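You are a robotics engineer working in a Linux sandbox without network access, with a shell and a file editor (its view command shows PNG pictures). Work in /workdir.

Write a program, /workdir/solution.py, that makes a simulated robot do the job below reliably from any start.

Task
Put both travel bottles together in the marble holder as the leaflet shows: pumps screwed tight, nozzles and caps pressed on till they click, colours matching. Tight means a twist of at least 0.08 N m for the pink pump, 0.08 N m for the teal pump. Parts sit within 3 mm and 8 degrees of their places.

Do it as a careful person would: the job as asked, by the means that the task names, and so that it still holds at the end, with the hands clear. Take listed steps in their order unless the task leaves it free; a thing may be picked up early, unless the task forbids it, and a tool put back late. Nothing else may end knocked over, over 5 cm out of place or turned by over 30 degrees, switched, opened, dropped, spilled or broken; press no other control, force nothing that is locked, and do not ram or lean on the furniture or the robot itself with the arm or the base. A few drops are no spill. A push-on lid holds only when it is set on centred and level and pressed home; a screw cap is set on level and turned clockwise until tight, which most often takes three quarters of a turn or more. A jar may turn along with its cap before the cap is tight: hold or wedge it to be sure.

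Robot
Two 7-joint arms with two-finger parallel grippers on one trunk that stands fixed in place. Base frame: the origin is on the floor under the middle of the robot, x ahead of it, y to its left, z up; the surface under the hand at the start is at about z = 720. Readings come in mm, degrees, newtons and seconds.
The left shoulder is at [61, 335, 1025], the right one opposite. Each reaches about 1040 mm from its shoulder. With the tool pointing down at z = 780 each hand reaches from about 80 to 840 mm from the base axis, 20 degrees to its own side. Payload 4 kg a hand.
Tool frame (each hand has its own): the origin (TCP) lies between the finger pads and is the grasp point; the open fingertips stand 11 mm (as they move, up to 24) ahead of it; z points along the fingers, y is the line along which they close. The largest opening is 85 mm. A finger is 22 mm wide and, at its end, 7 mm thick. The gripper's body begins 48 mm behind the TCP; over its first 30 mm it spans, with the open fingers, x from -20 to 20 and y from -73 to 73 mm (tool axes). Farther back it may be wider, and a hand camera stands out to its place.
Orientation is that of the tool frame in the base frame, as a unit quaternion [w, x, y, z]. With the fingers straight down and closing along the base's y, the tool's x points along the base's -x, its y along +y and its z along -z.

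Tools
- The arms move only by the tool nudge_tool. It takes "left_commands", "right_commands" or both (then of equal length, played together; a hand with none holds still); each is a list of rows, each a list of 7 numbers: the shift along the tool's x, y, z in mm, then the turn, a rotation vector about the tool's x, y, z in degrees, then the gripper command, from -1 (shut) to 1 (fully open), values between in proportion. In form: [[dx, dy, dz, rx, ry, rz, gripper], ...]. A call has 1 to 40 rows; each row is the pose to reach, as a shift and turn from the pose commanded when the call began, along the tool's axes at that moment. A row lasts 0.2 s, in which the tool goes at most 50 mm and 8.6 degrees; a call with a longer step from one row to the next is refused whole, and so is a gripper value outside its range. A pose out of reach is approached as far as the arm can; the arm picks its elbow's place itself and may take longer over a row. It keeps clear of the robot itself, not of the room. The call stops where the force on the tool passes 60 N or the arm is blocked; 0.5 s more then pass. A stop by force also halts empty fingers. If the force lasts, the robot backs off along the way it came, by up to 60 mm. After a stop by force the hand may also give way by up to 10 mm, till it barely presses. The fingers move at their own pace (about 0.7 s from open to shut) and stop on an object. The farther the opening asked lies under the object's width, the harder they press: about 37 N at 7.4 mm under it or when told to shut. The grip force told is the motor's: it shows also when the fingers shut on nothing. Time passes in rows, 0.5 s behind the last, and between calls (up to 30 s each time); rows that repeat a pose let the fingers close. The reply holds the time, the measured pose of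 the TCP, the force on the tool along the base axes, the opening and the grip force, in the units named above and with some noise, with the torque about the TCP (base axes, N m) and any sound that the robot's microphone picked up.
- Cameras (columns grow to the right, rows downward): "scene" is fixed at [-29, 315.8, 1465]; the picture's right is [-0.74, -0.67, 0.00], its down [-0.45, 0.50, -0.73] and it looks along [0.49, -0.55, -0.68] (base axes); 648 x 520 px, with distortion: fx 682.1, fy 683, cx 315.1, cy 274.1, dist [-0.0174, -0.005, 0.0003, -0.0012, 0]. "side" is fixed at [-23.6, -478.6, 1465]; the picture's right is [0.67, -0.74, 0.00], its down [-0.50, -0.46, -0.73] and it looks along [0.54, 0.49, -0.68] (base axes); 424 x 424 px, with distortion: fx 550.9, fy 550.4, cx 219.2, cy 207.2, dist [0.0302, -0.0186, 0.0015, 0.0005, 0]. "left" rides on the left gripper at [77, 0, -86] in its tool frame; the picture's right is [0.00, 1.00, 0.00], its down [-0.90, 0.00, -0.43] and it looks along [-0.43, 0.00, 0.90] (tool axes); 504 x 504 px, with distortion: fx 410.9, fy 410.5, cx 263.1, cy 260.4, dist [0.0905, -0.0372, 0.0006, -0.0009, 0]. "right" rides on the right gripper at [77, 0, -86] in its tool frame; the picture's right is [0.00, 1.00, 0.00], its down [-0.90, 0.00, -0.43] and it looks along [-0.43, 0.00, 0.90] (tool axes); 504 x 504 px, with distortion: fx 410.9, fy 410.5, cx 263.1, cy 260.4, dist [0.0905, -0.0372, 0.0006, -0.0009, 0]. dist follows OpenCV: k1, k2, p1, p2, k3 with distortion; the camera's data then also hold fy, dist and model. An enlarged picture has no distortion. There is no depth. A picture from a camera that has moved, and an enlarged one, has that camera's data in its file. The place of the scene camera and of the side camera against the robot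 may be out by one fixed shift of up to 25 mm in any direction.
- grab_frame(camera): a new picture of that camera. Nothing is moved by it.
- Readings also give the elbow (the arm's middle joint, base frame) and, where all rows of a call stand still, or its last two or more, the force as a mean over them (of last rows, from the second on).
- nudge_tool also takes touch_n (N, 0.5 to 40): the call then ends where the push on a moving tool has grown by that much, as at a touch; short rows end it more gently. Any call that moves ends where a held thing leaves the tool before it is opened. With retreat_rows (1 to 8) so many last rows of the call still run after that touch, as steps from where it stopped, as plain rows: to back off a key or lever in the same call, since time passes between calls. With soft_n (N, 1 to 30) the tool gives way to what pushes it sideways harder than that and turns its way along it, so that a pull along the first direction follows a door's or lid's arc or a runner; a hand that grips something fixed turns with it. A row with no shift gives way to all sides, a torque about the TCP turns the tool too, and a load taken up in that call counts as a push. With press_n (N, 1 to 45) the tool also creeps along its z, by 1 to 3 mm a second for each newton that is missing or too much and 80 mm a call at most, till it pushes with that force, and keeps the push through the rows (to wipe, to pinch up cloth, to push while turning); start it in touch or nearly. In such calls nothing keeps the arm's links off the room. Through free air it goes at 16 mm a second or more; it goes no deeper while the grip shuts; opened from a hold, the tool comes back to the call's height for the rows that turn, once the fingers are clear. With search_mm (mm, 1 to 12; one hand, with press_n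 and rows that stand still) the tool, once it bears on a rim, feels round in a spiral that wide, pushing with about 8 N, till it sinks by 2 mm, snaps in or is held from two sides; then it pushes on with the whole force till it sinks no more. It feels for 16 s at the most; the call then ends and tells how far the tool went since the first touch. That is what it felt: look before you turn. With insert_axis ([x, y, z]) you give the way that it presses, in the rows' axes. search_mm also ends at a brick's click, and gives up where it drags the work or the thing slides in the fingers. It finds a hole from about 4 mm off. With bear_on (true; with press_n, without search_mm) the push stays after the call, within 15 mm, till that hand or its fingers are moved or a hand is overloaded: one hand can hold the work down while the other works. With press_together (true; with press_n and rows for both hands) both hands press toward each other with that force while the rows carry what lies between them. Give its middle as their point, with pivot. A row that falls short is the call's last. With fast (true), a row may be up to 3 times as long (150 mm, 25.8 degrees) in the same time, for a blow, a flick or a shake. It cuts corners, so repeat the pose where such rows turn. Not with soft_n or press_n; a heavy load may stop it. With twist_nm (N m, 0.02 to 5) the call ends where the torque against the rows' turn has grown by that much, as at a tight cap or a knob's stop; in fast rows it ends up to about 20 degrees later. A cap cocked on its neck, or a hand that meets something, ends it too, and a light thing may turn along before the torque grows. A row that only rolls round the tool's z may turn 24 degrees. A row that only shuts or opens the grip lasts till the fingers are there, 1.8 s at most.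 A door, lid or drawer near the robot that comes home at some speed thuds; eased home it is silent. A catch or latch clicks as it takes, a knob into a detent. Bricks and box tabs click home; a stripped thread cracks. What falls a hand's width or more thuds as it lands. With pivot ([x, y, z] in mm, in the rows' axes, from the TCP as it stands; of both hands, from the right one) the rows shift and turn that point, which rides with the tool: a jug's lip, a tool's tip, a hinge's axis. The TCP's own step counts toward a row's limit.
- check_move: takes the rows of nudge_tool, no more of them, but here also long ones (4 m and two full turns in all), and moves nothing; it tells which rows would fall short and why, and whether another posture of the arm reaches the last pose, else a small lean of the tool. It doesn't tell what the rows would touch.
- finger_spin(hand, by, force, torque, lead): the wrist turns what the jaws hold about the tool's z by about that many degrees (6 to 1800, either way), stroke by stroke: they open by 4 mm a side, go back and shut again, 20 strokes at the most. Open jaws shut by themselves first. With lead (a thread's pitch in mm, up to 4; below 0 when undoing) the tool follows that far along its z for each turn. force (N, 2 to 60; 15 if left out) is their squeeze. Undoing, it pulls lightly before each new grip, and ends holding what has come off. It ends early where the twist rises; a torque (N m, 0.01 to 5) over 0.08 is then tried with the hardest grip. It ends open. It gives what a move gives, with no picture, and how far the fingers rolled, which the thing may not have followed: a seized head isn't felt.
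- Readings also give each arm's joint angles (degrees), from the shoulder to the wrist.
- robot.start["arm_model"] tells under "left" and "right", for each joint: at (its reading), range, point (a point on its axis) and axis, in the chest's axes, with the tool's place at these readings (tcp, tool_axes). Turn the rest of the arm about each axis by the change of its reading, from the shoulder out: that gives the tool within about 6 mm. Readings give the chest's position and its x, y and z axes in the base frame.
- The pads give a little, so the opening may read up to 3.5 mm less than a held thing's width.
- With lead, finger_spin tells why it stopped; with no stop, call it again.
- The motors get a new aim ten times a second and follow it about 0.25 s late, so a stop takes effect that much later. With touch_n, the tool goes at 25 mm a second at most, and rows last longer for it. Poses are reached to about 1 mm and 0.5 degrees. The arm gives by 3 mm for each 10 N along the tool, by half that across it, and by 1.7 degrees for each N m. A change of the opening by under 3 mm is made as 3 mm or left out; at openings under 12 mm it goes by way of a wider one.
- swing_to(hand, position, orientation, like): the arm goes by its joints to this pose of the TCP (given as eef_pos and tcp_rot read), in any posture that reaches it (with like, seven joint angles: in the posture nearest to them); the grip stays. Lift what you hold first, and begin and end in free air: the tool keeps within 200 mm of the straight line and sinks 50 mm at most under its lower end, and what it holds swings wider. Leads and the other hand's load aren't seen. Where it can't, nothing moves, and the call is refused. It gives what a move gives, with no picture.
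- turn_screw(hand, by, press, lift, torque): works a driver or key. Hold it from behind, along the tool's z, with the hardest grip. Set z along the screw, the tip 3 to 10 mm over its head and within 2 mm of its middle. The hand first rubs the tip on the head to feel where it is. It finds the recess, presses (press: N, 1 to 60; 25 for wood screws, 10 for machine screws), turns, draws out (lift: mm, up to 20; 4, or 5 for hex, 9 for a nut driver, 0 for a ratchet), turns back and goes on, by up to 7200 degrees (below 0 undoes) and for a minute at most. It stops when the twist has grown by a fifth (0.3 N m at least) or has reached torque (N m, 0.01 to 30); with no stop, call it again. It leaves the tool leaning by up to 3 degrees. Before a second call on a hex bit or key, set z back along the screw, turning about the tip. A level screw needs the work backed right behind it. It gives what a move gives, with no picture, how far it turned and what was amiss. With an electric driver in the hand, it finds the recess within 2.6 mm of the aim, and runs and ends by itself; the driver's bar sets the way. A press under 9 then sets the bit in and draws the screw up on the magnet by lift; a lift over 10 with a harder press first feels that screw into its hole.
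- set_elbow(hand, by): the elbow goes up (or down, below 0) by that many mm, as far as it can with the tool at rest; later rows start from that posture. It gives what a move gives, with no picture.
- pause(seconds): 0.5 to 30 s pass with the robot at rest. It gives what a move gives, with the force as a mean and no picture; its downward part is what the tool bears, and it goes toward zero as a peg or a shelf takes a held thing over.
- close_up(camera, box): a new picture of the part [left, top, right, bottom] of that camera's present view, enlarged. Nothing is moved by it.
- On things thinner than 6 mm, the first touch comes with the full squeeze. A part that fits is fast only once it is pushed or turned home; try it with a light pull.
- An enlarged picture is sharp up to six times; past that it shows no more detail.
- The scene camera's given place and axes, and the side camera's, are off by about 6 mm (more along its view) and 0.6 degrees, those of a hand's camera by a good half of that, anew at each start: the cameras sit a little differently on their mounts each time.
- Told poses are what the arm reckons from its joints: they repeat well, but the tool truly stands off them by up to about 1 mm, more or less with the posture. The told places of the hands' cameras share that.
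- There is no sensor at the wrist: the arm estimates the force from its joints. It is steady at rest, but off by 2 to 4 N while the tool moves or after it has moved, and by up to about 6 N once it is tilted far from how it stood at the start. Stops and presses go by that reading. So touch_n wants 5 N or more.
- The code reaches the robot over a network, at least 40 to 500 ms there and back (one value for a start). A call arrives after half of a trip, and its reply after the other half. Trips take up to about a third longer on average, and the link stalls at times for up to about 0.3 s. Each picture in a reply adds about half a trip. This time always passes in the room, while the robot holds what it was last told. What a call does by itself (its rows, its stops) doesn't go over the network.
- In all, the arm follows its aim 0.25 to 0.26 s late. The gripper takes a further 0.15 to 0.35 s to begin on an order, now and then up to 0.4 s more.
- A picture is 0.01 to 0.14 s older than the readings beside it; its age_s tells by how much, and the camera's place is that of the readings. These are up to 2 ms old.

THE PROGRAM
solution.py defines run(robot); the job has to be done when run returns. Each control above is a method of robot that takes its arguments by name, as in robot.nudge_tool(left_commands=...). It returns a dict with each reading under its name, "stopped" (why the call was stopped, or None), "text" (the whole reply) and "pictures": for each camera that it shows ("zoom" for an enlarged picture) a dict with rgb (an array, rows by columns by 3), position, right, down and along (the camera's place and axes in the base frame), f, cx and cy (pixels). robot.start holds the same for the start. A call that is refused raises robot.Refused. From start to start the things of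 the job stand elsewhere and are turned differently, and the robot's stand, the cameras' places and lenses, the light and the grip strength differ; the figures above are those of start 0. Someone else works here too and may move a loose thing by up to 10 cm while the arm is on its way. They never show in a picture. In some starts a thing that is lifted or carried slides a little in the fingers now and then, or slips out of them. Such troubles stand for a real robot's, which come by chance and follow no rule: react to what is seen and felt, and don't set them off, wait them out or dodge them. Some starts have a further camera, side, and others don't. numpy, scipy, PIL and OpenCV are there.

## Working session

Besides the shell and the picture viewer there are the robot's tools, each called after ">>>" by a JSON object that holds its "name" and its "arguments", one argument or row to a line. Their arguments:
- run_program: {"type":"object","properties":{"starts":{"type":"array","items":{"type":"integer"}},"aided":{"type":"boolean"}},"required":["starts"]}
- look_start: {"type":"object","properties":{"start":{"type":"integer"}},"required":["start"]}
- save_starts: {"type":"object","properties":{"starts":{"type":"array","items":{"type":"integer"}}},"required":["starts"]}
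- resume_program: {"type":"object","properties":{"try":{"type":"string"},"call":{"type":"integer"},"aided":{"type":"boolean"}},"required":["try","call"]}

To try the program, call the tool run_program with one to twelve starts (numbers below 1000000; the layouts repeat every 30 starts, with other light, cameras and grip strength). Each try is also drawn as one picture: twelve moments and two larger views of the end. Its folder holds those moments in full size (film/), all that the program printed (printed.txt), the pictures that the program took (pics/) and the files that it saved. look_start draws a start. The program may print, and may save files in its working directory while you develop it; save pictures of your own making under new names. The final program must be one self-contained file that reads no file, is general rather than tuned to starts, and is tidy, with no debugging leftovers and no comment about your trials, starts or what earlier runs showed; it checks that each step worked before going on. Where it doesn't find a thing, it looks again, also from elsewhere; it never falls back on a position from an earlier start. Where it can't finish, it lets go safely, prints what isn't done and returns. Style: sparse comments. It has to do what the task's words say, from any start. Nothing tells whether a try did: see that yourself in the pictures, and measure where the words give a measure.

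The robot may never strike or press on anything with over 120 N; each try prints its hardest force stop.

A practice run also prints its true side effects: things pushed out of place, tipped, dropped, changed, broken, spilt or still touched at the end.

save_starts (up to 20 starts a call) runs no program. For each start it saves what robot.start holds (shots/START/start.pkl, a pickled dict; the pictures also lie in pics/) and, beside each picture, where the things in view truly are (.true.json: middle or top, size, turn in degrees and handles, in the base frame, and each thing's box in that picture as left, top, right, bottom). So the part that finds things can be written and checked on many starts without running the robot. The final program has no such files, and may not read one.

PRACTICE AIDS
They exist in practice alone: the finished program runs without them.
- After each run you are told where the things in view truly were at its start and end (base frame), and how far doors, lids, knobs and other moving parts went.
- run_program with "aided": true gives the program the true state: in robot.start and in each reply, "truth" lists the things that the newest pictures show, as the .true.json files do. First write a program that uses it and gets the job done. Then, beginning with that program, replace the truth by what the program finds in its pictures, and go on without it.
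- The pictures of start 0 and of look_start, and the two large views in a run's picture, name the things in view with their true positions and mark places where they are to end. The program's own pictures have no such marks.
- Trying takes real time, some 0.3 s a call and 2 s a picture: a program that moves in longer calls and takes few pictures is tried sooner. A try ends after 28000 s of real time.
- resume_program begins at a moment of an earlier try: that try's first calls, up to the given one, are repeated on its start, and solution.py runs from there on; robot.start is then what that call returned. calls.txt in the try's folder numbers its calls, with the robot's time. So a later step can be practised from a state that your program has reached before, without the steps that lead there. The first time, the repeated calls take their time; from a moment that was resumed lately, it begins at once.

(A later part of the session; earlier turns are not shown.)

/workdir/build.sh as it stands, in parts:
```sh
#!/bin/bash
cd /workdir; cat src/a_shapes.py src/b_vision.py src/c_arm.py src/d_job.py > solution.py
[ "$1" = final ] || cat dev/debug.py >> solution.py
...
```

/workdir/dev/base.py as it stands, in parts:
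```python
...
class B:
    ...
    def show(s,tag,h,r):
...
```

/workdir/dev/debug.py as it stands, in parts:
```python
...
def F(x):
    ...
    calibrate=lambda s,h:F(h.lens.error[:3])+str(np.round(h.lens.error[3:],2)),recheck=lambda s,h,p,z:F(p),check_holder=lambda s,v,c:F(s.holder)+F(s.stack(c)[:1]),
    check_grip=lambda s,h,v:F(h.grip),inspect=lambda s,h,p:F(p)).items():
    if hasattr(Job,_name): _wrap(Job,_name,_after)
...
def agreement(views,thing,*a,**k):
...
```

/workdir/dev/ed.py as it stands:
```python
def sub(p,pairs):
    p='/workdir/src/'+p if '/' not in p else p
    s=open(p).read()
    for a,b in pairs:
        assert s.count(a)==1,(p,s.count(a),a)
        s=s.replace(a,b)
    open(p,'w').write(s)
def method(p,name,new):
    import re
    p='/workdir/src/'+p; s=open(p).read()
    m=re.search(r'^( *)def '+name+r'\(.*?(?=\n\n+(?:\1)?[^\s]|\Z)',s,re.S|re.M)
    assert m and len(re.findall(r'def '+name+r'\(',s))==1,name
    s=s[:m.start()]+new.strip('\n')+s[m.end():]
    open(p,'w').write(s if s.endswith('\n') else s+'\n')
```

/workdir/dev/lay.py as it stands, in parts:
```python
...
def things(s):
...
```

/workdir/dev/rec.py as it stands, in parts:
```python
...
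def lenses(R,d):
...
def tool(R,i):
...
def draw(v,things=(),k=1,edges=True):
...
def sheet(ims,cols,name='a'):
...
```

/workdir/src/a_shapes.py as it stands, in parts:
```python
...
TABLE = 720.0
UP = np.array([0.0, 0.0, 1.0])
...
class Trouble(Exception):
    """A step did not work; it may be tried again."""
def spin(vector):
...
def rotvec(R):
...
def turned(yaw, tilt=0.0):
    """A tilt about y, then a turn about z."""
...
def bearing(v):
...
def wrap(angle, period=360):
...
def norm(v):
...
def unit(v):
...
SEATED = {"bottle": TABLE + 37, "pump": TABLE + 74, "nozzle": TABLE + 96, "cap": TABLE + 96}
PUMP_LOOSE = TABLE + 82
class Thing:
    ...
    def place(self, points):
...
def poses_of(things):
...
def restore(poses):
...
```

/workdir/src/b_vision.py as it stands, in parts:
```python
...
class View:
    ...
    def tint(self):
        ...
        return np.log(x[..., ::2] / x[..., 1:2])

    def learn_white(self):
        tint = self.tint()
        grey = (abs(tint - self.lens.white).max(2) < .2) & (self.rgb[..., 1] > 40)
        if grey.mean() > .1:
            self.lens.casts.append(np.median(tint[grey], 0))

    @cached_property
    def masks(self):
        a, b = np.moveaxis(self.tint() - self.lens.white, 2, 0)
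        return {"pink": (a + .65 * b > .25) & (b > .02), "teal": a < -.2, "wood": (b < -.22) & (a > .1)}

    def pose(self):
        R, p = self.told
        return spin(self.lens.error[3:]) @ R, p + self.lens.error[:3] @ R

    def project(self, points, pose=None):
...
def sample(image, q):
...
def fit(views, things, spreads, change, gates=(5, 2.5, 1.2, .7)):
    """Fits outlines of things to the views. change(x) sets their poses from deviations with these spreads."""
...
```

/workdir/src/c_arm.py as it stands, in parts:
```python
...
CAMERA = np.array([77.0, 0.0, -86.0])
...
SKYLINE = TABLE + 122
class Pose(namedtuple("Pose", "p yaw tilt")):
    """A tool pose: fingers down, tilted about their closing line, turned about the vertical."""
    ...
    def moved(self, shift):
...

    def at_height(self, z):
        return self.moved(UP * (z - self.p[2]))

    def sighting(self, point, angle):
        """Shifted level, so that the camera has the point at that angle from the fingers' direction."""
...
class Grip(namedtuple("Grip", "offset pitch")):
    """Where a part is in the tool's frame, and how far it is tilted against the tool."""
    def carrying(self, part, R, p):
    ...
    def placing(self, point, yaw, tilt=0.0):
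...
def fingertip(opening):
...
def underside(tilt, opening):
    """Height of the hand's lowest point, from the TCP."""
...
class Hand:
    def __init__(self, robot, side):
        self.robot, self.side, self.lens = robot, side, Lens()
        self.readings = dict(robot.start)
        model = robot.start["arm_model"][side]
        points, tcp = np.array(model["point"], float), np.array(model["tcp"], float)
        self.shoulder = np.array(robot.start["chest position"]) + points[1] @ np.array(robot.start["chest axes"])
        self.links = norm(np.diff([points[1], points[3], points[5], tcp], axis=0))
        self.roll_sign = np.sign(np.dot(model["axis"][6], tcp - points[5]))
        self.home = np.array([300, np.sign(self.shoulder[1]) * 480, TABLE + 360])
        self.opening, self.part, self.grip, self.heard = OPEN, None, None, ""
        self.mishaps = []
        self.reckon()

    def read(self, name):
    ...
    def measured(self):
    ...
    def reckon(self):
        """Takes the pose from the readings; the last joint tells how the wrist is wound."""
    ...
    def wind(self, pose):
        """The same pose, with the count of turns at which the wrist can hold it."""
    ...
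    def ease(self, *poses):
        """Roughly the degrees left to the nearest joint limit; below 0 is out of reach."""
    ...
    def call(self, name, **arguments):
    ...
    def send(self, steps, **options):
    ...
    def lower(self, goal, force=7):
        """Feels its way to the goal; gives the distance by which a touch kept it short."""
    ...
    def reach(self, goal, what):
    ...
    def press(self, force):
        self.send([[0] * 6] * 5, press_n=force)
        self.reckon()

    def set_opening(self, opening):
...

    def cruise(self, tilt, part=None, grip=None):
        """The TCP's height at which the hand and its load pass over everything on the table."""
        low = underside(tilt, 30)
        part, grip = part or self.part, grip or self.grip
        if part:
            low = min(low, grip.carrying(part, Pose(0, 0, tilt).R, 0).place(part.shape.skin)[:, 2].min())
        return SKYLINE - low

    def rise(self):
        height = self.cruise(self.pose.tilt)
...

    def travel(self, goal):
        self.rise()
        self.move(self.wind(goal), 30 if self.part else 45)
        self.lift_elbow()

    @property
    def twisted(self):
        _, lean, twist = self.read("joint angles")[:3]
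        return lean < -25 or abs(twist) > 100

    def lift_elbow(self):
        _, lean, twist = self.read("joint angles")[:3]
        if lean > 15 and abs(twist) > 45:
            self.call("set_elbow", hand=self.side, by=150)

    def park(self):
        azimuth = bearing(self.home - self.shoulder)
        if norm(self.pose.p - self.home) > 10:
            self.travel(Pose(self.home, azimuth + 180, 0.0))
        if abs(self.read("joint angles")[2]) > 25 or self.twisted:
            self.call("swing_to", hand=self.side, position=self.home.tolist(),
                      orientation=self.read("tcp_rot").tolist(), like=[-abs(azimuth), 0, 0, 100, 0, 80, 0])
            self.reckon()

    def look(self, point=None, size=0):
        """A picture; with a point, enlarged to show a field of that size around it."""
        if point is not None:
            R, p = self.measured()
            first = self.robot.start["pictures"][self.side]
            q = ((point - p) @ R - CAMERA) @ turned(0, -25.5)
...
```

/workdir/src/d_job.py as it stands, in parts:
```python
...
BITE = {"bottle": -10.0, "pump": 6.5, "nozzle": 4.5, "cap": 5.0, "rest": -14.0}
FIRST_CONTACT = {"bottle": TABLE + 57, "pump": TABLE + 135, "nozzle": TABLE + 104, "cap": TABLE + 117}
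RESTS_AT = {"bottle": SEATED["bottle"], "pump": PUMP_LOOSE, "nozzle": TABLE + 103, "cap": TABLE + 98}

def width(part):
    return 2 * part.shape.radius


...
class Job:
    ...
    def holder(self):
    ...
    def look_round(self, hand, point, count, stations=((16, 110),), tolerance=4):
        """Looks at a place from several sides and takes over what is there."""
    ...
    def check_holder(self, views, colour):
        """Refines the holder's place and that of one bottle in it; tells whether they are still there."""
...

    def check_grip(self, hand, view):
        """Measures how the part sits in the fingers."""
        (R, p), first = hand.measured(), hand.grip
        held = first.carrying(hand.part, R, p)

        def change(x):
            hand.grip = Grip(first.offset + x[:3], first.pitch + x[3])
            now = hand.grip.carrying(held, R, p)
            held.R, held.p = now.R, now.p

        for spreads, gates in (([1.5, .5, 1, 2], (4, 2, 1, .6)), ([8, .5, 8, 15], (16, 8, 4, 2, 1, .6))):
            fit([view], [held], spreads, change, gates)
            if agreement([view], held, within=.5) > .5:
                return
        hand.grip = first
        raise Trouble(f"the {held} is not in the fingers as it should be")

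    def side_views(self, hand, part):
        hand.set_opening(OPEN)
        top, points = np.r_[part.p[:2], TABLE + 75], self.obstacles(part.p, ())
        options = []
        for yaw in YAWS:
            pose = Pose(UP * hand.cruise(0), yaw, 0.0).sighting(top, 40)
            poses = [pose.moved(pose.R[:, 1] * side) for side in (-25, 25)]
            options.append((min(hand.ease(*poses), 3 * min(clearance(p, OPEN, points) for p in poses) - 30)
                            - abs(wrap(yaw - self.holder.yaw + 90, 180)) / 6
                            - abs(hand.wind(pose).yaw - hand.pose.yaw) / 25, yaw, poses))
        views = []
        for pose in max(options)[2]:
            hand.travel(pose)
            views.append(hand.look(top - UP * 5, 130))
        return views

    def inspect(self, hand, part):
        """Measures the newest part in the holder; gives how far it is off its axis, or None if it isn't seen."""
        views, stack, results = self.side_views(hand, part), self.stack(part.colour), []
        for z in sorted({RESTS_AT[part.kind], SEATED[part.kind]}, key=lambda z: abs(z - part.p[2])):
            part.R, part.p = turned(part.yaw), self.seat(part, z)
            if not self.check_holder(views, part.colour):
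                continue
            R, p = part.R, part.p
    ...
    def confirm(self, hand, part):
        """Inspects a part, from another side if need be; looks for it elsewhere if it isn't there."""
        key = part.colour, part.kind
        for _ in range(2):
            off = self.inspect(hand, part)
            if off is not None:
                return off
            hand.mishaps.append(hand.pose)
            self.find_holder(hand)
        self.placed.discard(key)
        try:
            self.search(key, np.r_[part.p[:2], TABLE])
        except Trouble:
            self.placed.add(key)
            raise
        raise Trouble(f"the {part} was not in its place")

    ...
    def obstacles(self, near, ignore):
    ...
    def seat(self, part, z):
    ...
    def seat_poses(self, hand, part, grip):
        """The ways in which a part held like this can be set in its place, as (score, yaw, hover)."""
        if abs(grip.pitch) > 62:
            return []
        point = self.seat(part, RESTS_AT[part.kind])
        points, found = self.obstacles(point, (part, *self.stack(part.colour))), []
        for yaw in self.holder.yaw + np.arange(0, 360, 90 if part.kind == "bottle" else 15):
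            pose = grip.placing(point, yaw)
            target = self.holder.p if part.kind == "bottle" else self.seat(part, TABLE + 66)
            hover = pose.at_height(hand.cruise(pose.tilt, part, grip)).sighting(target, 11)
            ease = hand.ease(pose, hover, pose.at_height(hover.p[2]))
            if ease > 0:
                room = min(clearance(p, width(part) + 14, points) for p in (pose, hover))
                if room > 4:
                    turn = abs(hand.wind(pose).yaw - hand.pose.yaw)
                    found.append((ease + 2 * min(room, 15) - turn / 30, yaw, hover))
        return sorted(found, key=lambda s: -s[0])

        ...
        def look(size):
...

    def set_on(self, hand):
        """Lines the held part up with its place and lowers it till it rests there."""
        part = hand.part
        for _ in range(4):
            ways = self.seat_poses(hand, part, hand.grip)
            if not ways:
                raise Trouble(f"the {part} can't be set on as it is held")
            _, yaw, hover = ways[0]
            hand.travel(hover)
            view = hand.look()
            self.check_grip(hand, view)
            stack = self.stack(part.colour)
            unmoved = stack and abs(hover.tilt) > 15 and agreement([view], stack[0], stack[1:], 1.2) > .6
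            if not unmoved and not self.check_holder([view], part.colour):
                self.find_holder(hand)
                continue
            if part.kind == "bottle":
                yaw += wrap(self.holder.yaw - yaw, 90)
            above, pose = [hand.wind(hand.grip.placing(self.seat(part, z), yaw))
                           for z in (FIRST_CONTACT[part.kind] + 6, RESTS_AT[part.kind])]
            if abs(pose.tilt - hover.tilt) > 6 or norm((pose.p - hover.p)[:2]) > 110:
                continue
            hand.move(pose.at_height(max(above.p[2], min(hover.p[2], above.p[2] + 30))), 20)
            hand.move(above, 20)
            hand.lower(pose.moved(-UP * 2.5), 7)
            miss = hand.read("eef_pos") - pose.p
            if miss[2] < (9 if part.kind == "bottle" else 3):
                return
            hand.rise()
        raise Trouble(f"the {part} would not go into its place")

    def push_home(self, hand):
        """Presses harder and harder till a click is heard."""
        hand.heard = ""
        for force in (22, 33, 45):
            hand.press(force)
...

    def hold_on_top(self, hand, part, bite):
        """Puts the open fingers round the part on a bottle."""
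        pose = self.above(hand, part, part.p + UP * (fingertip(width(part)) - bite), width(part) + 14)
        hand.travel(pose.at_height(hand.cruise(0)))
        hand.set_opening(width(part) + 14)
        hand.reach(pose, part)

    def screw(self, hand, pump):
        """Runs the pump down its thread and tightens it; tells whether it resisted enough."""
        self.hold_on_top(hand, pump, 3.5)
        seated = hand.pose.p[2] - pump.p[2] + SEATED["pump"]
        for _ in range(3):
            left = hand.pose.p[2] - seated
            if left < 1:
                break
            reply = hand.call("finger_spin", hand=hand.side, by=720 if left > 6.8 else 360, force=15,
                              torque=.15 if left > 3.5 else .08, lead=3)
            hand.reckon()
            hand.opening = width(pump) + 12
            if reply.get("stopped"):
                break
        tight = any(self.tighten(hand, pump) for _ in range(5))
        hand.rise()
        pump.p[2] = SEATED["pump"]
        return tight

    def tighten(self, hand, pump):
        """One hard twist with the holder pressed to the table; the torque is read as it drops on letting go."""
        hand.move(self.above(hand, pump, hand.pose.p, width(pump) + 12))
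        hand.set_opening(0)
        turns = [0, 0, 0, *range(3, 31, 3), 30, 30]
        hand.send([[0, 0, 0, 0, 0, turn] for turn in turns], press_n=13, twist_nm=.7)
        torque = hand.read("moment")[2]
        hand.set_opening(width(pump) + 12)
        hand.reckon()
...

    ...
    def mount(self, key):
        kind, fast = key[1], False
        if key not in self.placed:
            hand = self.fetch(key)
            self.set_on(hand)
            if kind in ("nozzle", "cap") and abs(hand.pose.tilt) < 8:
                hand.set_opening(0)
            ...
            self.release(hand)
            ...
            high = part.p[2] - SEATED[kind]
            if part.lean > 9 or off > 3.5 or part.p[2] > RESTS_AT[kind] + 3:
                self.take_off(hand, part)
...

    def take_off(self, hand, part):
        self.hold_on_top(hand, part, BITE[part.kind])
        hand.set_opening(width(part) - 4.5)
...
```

View /workdir/dev/a.png

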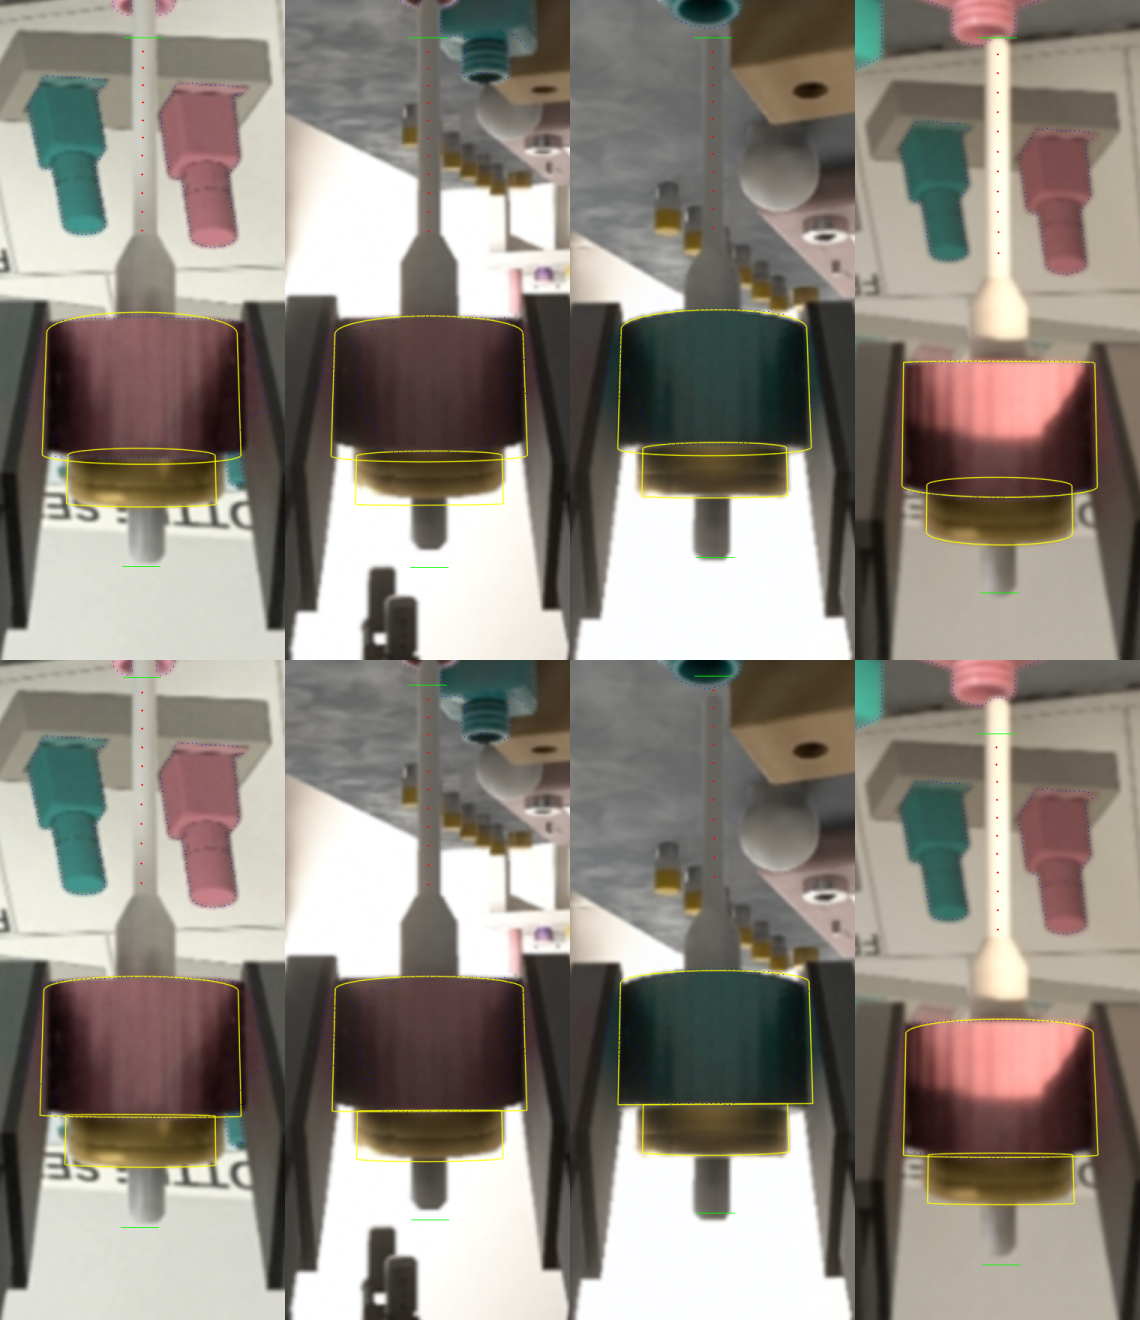

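```bash
cd /workdir && python - <<'E'
import sys; sys.path.insert(0,'/workdir/dev')
from ed import *
sub('b_vision.py',[
('''    @cached_property
    def sightings(self):''','''    def tube_end(self, pump):
        """How much longer than expected a pump's tube looks in front of its bottle; None if it doesn't show."""
        steps = np.arange(-16, 16.01, .25)
        across = unit(np.cross(pump.R[:, 2], pump.p - self.pose()[1]))
        line = pump.place(np.outer(pump.shape.foot + steps, -UP))
        redness = self.tint()[..., 0] * (1 if pump.colour == "pink" else -1)
        profile = sum(sample(redness, self.project(line + across * side)) for side in (-.8, 0, .8)) / 3
        rise = np.convolve(profile, np.sign(np.arange(16, -17, -1)) / 16, "valid")
        return steps[16 + rise.argmax()] if rise.max() > .15 else None

    @cached_property
    def sightings(self):'''),
])
method('c_arm.py','move','''
    def move(self, goal, pace=40, again=True, **options):
        """Goes in a straight line; tells whether a touch that was asked for ended it."""
        start = self.pose
        angle = np.hypot(goal.yaw - start.yaw, goal.tilt - start.tilt)
        if angle > 160:
            self.move(start.toward(goal, .5), pace)
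            return self.move(goal, pace)
        R, p = self.aim
        count = int(np.clip(1.5 * max(norm(goal.p - p) / pace, angle / 8) + 1.5, 1, 38))
        t = np.arange(1, count + 1) / count
        path = [start._replace(p=p).toward(goal, s) for s in (t if options else np.r_[t * t * (3 - 2 * t), 1])]
        stop = self.send([[*(q.p - p) @ R, *rotvec(R.T @ q.R)] for q in path], **options).get("stopped")
        now_R, now_p = self.measured()
        if stop or norm(now_p - goal.p) > 3.5 or norm(rotvec(goal.R.T @ now_R)) > 3:
            self.reckon()
            if options and "as much as was asked" in str(stop):
                return True
            if "left the tool" in str(stop):
                raise Trouble(f"the {self.part} slipped out of the fingers")
            if again and not stop:
                return self.move(goal, pace, False, **options)
            self.mishaps.append(goal)
            raise Trouble(f"the {self.side} hand did not get there: {stop or 'out of reach'}")
        # each move lands a little off the commanded pose, so that pose is tracked by a running mean
        self.samples = min(self.samples + 1, 5)
        self.aim = (goal.R @ spin(rotvec(goal.R.T @ now_R) / self.samples), goal.p + (now_p - goal.p) / self.samples)
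        self.pose = goal
        return False
''')
method('c_arm.py','cruise','''
    def cruise(self, tilt, part=None, grip=None):
        """The TCP's height at which the hand and its load pass over everything on the table."""
        part, grip = part or self.part, grip or self.grip
        if not part:
            return SKYLINE - underside(tilt, 30)
        load = grip.carrying(part, Pose(0, 0, tilt).R, 0).place(part.shape.skin)
        return self.skyline - min(underside(tilt, 30), load[:, 2].min())
''')
method('c_arm.py','travel','''
    def travel(self, goal):
        """Goes over everything, with the fingers straightened on the way where the wrist needs that."""
        self.rise()
        start, goal = self.pose, self.wind(goal)
        level = [start.toward(goal, s)._replace(tilt=0.0) for s in (0, .5, 1)]
        first, middle, last = [p.at_height(max(p.p[2], self.cruise(0))) for p in level]
        enough = min(self.ease(start, goal), 5) - 1

        def merit(route):
            return min(enough, self.ease(*[a.toward(b, s) for a, b in zip([start] + route, route)
                                           for s in np.linspace(0, 1, 9)]))

        for pose in max(([goal], [middle, goal], [first, goal], [last, goal], [first, last, goal]), key=merit):
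            self.move(pose, 30 if self.part else 45)
        self.lift_elbow()
''')
method('c_arm.py','twisted','''
    def twisted(self):
        _, lean, twist, _, _, bend, _ = self.read("joint angles")
        return lean < -25 or abs(twist) > 100 or bend < 0
''')
method('c_arm.py','park','''
    def park(self):
        """Goes aside and takes up the usual posture."""
        azimuth = bearing(self.home - self.shoulder)
        pose = Pose(self.home, azimuth + 180, 0.0)
        if self.read("joint angles")[5] < 0:
            self.move(self.pose.at_height(self.home[2]))
        elif norm(self.pose.p - self.home) > 10:
            self.travel(pose)
        if abs(self.read("joint angles")[2]) > 25 or self.twisted:
            self.call("swing_to", hand=self.side, position=self.home.tolist(), like=[-abs(azimuth), 0, 0, 100, 0, 80, 0],
                      orientation=np.roll(Rotation.from_matrix(pose.R).as_quat(), 1).tolist())
            self.reckon()
''')
sub('c_arm.py',[
('''    def at_height(self, z):''','''    def toward(self, goal, share):
        return Pose(*[a + (b - a) * share for a, b in zip(self, goal)])

    def at_height(self, z):'''),
('''        self.mishaps = []
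''','''        self.mishaps, self.skyline = [], SKYLINE
'''),
('''        self.send([[0] * 6] * 5, press_n=force)
        self.reckon()''','''        self.send([[0] * 6] * 5, press_n=force)
        self.reckon()'''),
])
method('d_job.py','check_grip','''
    def check_grip(self, hand, view):
        """Measures how the part sits in the fingers; most likely it can only have slid down."""
        (R, p), first = hand.measured(), hand.grip
        held = first.carrying(hand.part, R, p)
        axes = R.T @ turned(hand.pose.yaw)

        def change(x):
            hand.grip = Grip(first.offset + axes @ x[:3], first.pitch + x[3])
            now = hand.grip.carrying(held, R, p)
            held.R, held.p = now.R, now.p

        for spreads, gates in (([.01, .5, 3, .01], (3, 1.5, .7)), ([.01, .5, 8, .01], (12, 6, 3, 1.5, .7)),
                               ([5, .5, 8, 12], (16, 8, 4, 2, 1, .6))):
            fit([view], [held], spreads, change, gates)
            if agreement([view], held, within=.6) > .47:
                return
        hand.grip = first
        raise Trouble(f"the {held} is not in the fingers as it should be")

    def check_tube(self, hand, view):
        """Corrects the grip on a pump by where the end of its tube is seen."""
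        R, p = hand.measured()
        pump, ahead = hand.grip.carrying(hand.part, R, p), turned(hand.pose.yaw)[:, 0]
        longer = view.tube_end(pump)
        if longer is not None:
            rays = [(q - view.pose()[1]) for q in (pump.p, pump.place(-UP * pump.shape.foot))]
            to_collar, to_end = [ray / (ray @ ahead) for ray in rays]
            far = longer / (to_end[2] - .7 * to_collar[2])
            hand.grip = Grip(hand.grip.offset + .7 * far * to_collar @ R,
                             hand.grip.pitch - np.degrees(.3 * far / pump.shape.foot))

    def check_from_side(self, hand, view, stack):
        """A slanting view only tells whether the bottle is there, and its place across the view."""
        start, across = poses_of(stack), hand.pose.R[:, 1]

        def change(x):
            restore((thing, R, p + across * x[0] + UP * x[1]) for thing, R, p in start)

        shift = fit([view], stack, [2, 2], change, (4, 2, 1))
        seen = agreement([view], stack[0], stack[1:], 1.2) > .45 and norm(shift) < 4
        change([shift[0] * seen, 0])
        return seen
''')
method('d_job.py','find_holder','''
    def find_holder(self, hand, colour):
        views, found = self.look_round(hand, self.holder.p, 4)
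        if not self.check_holder(views, colour) and ("marble", "holder") not in found:
            raise Trouble("the holder is not in sight")
''')
method('d_job.py','set_on','''
    def set_on(self, hand):
        """Lines the held part up with its place and lowers it till it rests there."""
        part, looked = hand.part, False
        stack = self.stack(part.colour)
        for nudge in 0, 0, 1, -1:
            ways = self.seat_poses(hand, part, hand.grip)
            if not ways:
                raise Trouble(f"the {part} can't be set on as it is held")
            _, yaw, hover = ways[0]
            hand.travel(hover)
            view = hand.look()
            self.check_grip(hand, view)
            if stack and hover.tilt < -15:
                seen = self.check_from_side(hand, view, stack) or looked
            else:
                seen = self.check_holder([view], part.colour)
            if not seen:
                self.find_holder(hand, part.colour)
                looked = True
                continue
            if part.kind == "pump":
                self.check_tube(hand, view)
            if part.kind == "bottle":
                yaw += wrap(self.holder.yaw - yaw, 90)
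            shift = turned(yaw)[:, 0] * nudge * (3.5 if part.kind == "pump" else 1.2)
            above, pose = [hand.wind(hand.grip.placing(self.seat(part, z) + shift, yaw))
                           for z in (FIRST_CONTACT[part.kind] + 7, RESTS_AT[part.kind])]
            hand.move(pose.at_height(max(above.p[2] + 5, hand.cruise(pose.tilt))), 20)
            hand.move(above, 20)
            if hand.lower(pose.moved(-UP * 2.5), 7) < 2.5 + SLACK[part.kind]:
                return
            hand.rise()
        raise Trouble(f"the {part} would not go into its place")
''')
sub('d_job.py',[
('''            target = self.holder.p if part.kind == "bottle" else self.seat(part, TABLE + 66)
            hover = pose.at_height(hand.cruise(pose.tilt, part, grip)).sighting(target, 11)
''','''            hover = pose.at_height(hand.cruise(pose.tilt, part, grip) + 8).sighting(target, angle)
'''),
('''        points, found = self.obstacles(point, (part, *self.stack(part.colour))), []
''','''        points, found = self.obstacles(point, (part, *self.stack(part.colour))), []
        target, angle = self.holder.p if part.kind == "bottle" else self.seat(part, TABLE + 62), 11
        if part.kind == "pump":
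            x, _, z = grip.carrying(part, np.eye(3), 0).place(-UP * part.shape.foot) - CAMERA
            angle = np.degrees(np.arctan2(-x, z))
'''),
('''            hand.mishaps.append(hand.pose)
            self.find_holder(hand)''','''            hand.mishaps.append(hand.pose)
            self.find_holder(hand, part.colour)'''),
('''

def width(part):''','''SLACK = {"bottle": 9, "pump": 6, "nozzle": 3, "cap": 3}


def width(part):'''),
('''part.p[2] > RESTS_AT[kind] + 3:''','''part.p[2] > RESTS_AT[kind] + SLACK[kind]:'''),
('''        kind, fast = key[1], False
''','''        kind, fast = key[1], False
        tops = [t.place(t.shape.skin)[:, 2].max() for t in self.things.values()]
        for hand in self.hands:
            hand.skyline = np.clip(max(tops) + 15, TABLE + 95, SKYLINE)
'''),
('''        pose = self.above(hand, part, part.p + UP * (fingertip(width(part)) - bite), width(part) + 14)''',
'''        pose = self.above(hand, part, point, width(part) + 14)'''),
('''    def hold_on_top(self, hand, part, bite):
        """Puts the open fingers round the part on a bottle."""
''','''    def hold_on_top(self, hand, part, middle, bite):
        """Puts the open fingers round the part on a bottle."""
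        point = middle + UP * (fingertip(width(part)) - bite)
'''),
('self.hold_on_top(hand, pump, 3.5)','self.hold_on_top(hand, pump, self.seat(pump, min(pump.p[2], PUMP_LOOSE)), 3.5)'),
('''        seated = hand.pose.p[2] - pump.p[2] + SEATED["pump"]''','''        seated = SEATED["pump"] + fingertip(width(pump)) - 3.5'''),
('self.hold_on_top(hand, part, BITE[part.kind])','self.hold_on_top(hand, part, part.p, BITE[part.kind])'),
('''        hand.move(self.above(hand, pump, hand.pose.p, width(pump) + 12))
        hand.set_opening(0)''','''        pose = self.above(hand, pump, self.seat(pump, SEATED["pump"] + fingertip(width(pump)) - 2.5), width(pump) + 12)
        hand.move(pose.moved(UP * 12))
        hand.reach(pose, pump)
        hand.set_opening(0)'''),
])
sub('/workdir/dev/debug.py',[("check_grip=lambda s,h,v:F(h.grip),","check_grip=lambda s,h,v:F(h.grip),check_tube=lambda s,h,v:F(h.grip),check_from_side=lambda s,h,v,k:F(k[0]),")])
E
./build.sh; cat > dev/t1.py <<'E'
exec(open('/workdir/dev/rec.py').read().split("if __name__")[0])
T=lambda c,k,y,p,t=0:Thing(c,k,turned(y,t),p)
ims=[]
for run,pics,pitch,c in (('017_start3',(123,125,131,194,226,262,315),45,'pink'),('017_start10',(137,139,145),45,'pink'),('017_start10',(285,327,367,407),45,'teal'),('017_start6',(153,155,177,201,225),55,'pink')):
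    R,d=load(run); L=lenses(R,d)
    for i in pics:
        if i==315:c='teal'
        v=view(R,L,i); Rt,p=tool(R,i); h=Hand.__new__(Hand); h.measured=lambda:(Rt,p); h.part=T(c,'pump',0,[0,0,0]); h.grip=Grip(np.array([-1.6,0,17.2]),pitch)
        h.pose=Pose(p,bearing(Rt[:,1])-90,0); job=Job.__new__(Job)
        try: job.check_grip(h,v)
        except Trouble as t: print(t)
        g=h.grip; held=g.carrying(h.part,Rt,p); e=v.tube_end(held); a=agreement([v],held,within=.6); job.check_tube(h,v)
        print(run,i,g.offset.round(1),round(g.pitch,1),round(a,2),e,h.grip.offset.round(1),round(h.grip.pitch,1),v.tube_end(h.grip.carrying(h.part,Rt,p)))
        im=draw(v,[],4,False); q=((v.project(held.place(np.array([[0,0,-56.5],[0,0,-56.5-(e or 0)]])))+.5)*4).astype(int)
        for w,col in zip(q,((0,255,0),(255,0,0))): cv2.line(im,(w[0]-25,w[1]),(w[0]+25,w[1]),col,1)
        ims.append(im[q[0,1]-100:q[0,1]+100,q[0,0]-80:q[0,0]+80])
sheet(ims,7)
E
python dev/t1.py
```

```text
1575 solution.py
017_start3 123 [-1.7 -0.7 17.1] 45.0 0.51 7.0 [ 5.5 -0.8  7.3] 50.3 -2.25
017_start3 125 [-1.3 -0.6 17.4] 45.0 0.51 7.25 [ 5.4 -0.6  8.2] 49.9 -1.5
017_start3 131 [-1.5 -0.5 17.2] 45.0 0.49 7.75 [ 5.6 -0.6  7.5] 50.2 -1.25
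017_start3 194 [-2.5  0.5 17.7] 48.9 0.65 5.0 [ 2.5  0.4 10.9] 52.6 -1.25
017_start3 226 [-1.6  1.  17.2] 45.0 0.52 7.25 [5.8 0.8 6.9] 50.5 -2.25
017_start3 262 [-1.5  0.4 17.3] 45.0 0.64 3.0 [ 1.6  0.4 13. ] 47.3 -1.0
017_start3 315 [-1.1  0.7 17.7] 45.0 0.65 -0.75 [-1.7  0.7 18.5] 44.5 0.0
017_start10 137 [-3.  -0.2 16.2] 45.0 0.49 7.75 [ 5.7 -0.1  4.9] 51.2 -2.5
017_start10 139 [-2.8  0.1 16.2] 45.0 0.56 7.5 [4.7 0.1 6.5] 50.3 -1.25
017_start10 145 [-2.9  0.2 16. ] 45.0 0.48 7.75 [4.7 0.2 6.1] 50.4 -1.0
017_start10 285 [-1.6  0.4 17.2] 45.0 0.69 2.25 [ 0.4  0.4 14.5] 46.5 -0.25
017_start10 327 [-1.3  0.5 17.5] 45.0 0.7 2.75 [ 1.2  0.5 14.2] 46.8 0.0
017_start10 367 [-1.4  0.3 17.4] 45.0 0.73 3.0 [ 1.3  0.3 13.8] 46.9 0.0
017_start10 407 [-1.6  0.2 17.2] 45.0 0.68 3.25 [ 1.3  0.2 13.2] 47.1 -0.25
017_start6 153 [-1.  -0.  17.6] 55.0 0.71 0.5 [-0.5 -0.1 17. ] 55.4 0.0
017_start6 155 [-0.9 -0.1 17.7] 55.0 0.74 0.75 [-0.1 -0.2 16.7] 55.6 0.0
017_start6 177 [-0.7  0.  17.8] 55.0 0.72 0.75 [ 0.  -0.  16.8] 55.5 0.0
017_start6 201 [-1.3 -0.1 17.4] 55.0 0.76 0.5 [-0.8 -0.1 16.8] 55.4 0.0
017_start6 225 [-0.6 -0.1 17.9] 55.0 0.75 -0.25 [-0.8 -0.  18.2] 54.8 0.0
```

View /workdir/dev/a.png

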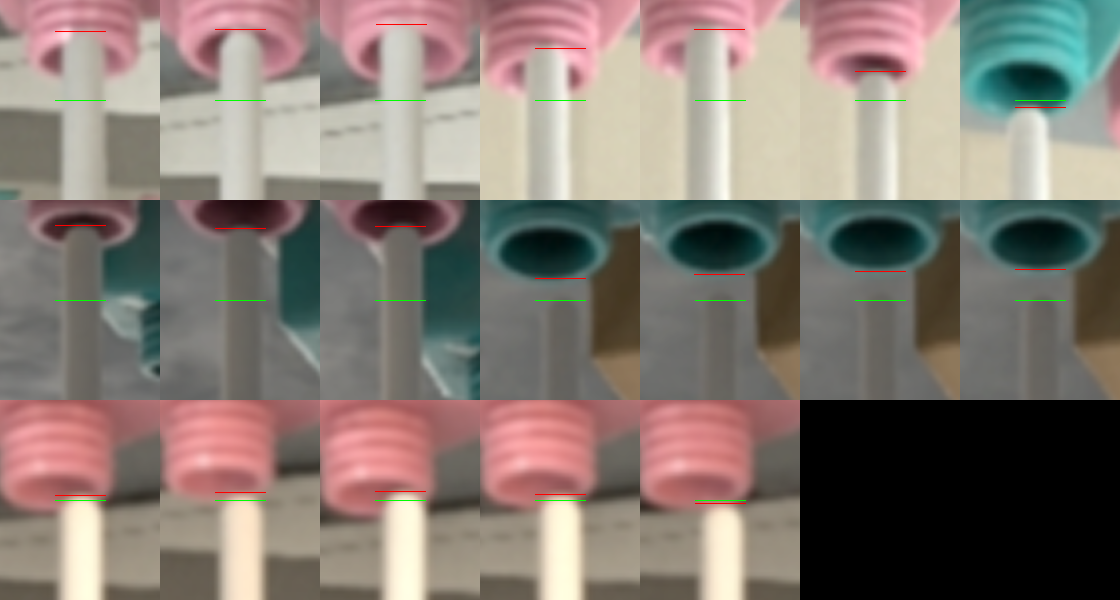

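```bash
cd /workdir && python - <<'E'
import sys; sys.path.insert(0,'dev')
from lay import things
import collections
c=collections.Counter()
for s in range(30):
    for k,t in things(s).items():
        if 'pump' in k and 'rest' not in k: c[k,tuple(t['size']),t['tilt'],t['centre'][2]]+=1
print(c)
E
grep -A22 -m1 "mount \[pink,pump" runs/017_start3/log.txt | sed 's/, /,/g' | cut -c1-150; grep -B22 -m1 "#137 pic" runs/017_start10/log.txt | sed 's/, /,/g' | cut -c1-150
```

```text
Counter({('pink pump', (27.0, 27.0, 79.0), 90, 734.0): 29, ('teal pump', (27.0, 27.0, 79.0), 90, 734.0): 29, ('teal pump', (27.0, 27.0, 79.0), 90, 733.0): 1, ('pink pump', (27.0, 27.0, 79.0), 90, 733.0): 1})
mount [pink,pump]
 pick <pink pump [378.8,54.9,733.5] y-63 l90.0> G(113,right,P([383.0,46.5,748.0],-63,35),41) 
  . #110  r  185.0 [421.4,29.4,867.3] F [-1.5,1.7,0.7] Mz -0.12 w 84.9 J [54,30,4,105,16,31,-50] 
  . #111  r  190.0 [414.7,-17.2,867.7] F [-0.9,0.7,-0.4] Mz 0.04 w 84.9 J [-19,62,-72,100,32,48,62] 
  . #112 set_elbow r {'by': 150} 193.6 [414.5,-16.8,867.7] F [-1.2,1.4,-1.2] Mz 0.13 w 84.9 J [18,38,-2,101,-42,55,126] 
  recheck right <pink pump [378.8,54.9,733.5] y-63 l90.0> 230
   . #113 pic
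   -> True <pink pump [379.1,53.7,733.5] y-62 l90.0> | agree ppum:.77 tcap:.44
  . #114  r  195.2 [382.9,45.5,867.1] F [-0.8,-0.3,-0.8] Mz 0.02 w 84.9 J [25,38,-5,102,-44,50,121] 
  . #115  r  196.8 [383.2,45.3,867.6] F [-1.1,0.1,-0.4] Mz -0.02 w 40.3 J [26,37,-4,102,-45,50,121] 
  . #116  r {'touch_n': 8} 202.5 [383.2,45.6,783.1] F [0.0,0.0,0.8] Mz 0.18 w 40.3 J [24,47,-7,104,-50,40,131] 
  recheck right <pink pump [379.1,53.7,733.5] y-62 l90.0> 135
   . #117 pic
   -> True <pink pump [379.0,54.0,733.5] y-62 l90.0> | agree ppum:1.00
  . #118  r  203.6 [383.2,46.0,781.5] F [-0.5,0.9,0.6] Mz 0.18 w 40.3 J [23,48,-7,104,-50,40,132] 
  . #119  r {'touch_n': 8} 206.3 [383.1,45.5,747.9] F [-1.1,0.9,-0.1] Mz 0.09 w 40.3 J [22,52,-9,103,-52,37,135] 
  . #120  r  207.7 [383.1,45.5,748.0] F [-0.8,0.7,0.7] Mz 0.12 w 26.7 J [22,52,-9,103,-51,37,135] 
  ->  Grip([-0.6,0.0,17.4],55.0)
 set_on right
  . #121  r  210.1 [383.7,45.6,870.2] F [-0.3,1.2,-0.4] Mz -0.02 w 26.7 J [26,37,-3,102,-45,51,122] 
  . #122  r  215.2 [411.1,164.3,908.0] F [-2.1,-0.5,-1.4] Mz 0.08 w 26.7 J [93,54,27,78,39,61,65] 
  . #123 pic
  check_grip right V
  update [V,V,V,V,V,V] 9
   -> [[teal,cap],[pink,cap],[teal,nozzle],[teal,pump]] 
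  ->  [0.1,-0.4,-4.6][-0.2  -0.06 -0.2 ] | agree tpum:.99 tpum:.68 tpum:1.00 tpum:.88 tpum:.92 tpum:.64 tnoz:1.00 tnoz:.90 tnoz:.67 tnoz:.00 tnoz:.97 
 pick <pink pump [385.8,-207.1,733.4] y50 l90.0> G(97,left,P([391.9,-199.9,748.0],50,35),41) 
  . #125  l  210.4 [437.0,-145.1,868.2] F [-0.4,1.0,1.6] Mz -0.02 w 85.3 J [17,58,-37,69,-5,60,93] 
  recheck left <pink pump [385.8,-207.1,733.4] y50 l90.0> 230
   . #126 pic
   -> True <pink pump [384.3,-208.1,733.4] y54 l90.0> | agree ppum:.72 wres:.25
  . #127  l  212.0 [389.5,-200.6,868.4] F [-1.2,1.5,0.4] Mz 0.08 w 85.3 J [24,55,-37,74,-7,51,85] 
  . #128  l  213.7 [389.5,-200.6,867.4] F [-0.7,1.2,0.6] Mz 0.05 w 40.8 J [24,56,-37,74,-7,51,85] 
  . #129  l {'touch_n': 8} 219.5 [389.9,-200.5,782.7] F [-1.3,1.7,2.4] Mz 0.28 w 40.8 J [25,63,-34,76,-6,43,89] 
  recheck left <pink pump [384.3,-208.1,733.4] y54 l90.0> 135
   . #130 pic
   -> True <pink pump [384.1,-208.1,733.4] y54 l90.0> | agree ppum:1.00
  . #131  l  220.6 [389.7,-200.2,781.6] F [-0.9,1.9,2.0] Mz 0.23 w 40.8 J [25,63,-34,76,-6,43,89] 
  . #132  l {'touch_n': 8} 223.4 [389.3,-200.3,748.0] F [-0.1,0.6,0.8] Mz 0.07 w 40.8 J [25,66,-34,76,-6,40,91] 
  . #133  l  224.8 [389.0,-200.6,748.0] F [-0.8,0.8,0.2] Mz 0.03 w 26.8 J [24,66,-35,76,-6,40,91] 
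  ->  Grip([-1.1,-0.0,17.0],55.0)
 set_on left
  . #134  l  227.4 [389.7,-200.2,870.7] F [-1.8,0.1,-0.1] Mz -0.08 w 26.8 J [24,55,-36,74,-7,51,85] 
  . #135  l  232.3 [461.6,-49.6,888.6] F [0.2,-1.2,-0.8] Mz -0.01 w 26.8 J [47,48,11,64,-11,79,-8] 
  . #136  l  237.3 [533.9,100.9,907.5] F [-1.5,1.2,0.6] Mz 0.15 w 26.8 J [6,50,13,82,-58,86,-41] 
  . #137 pic
```

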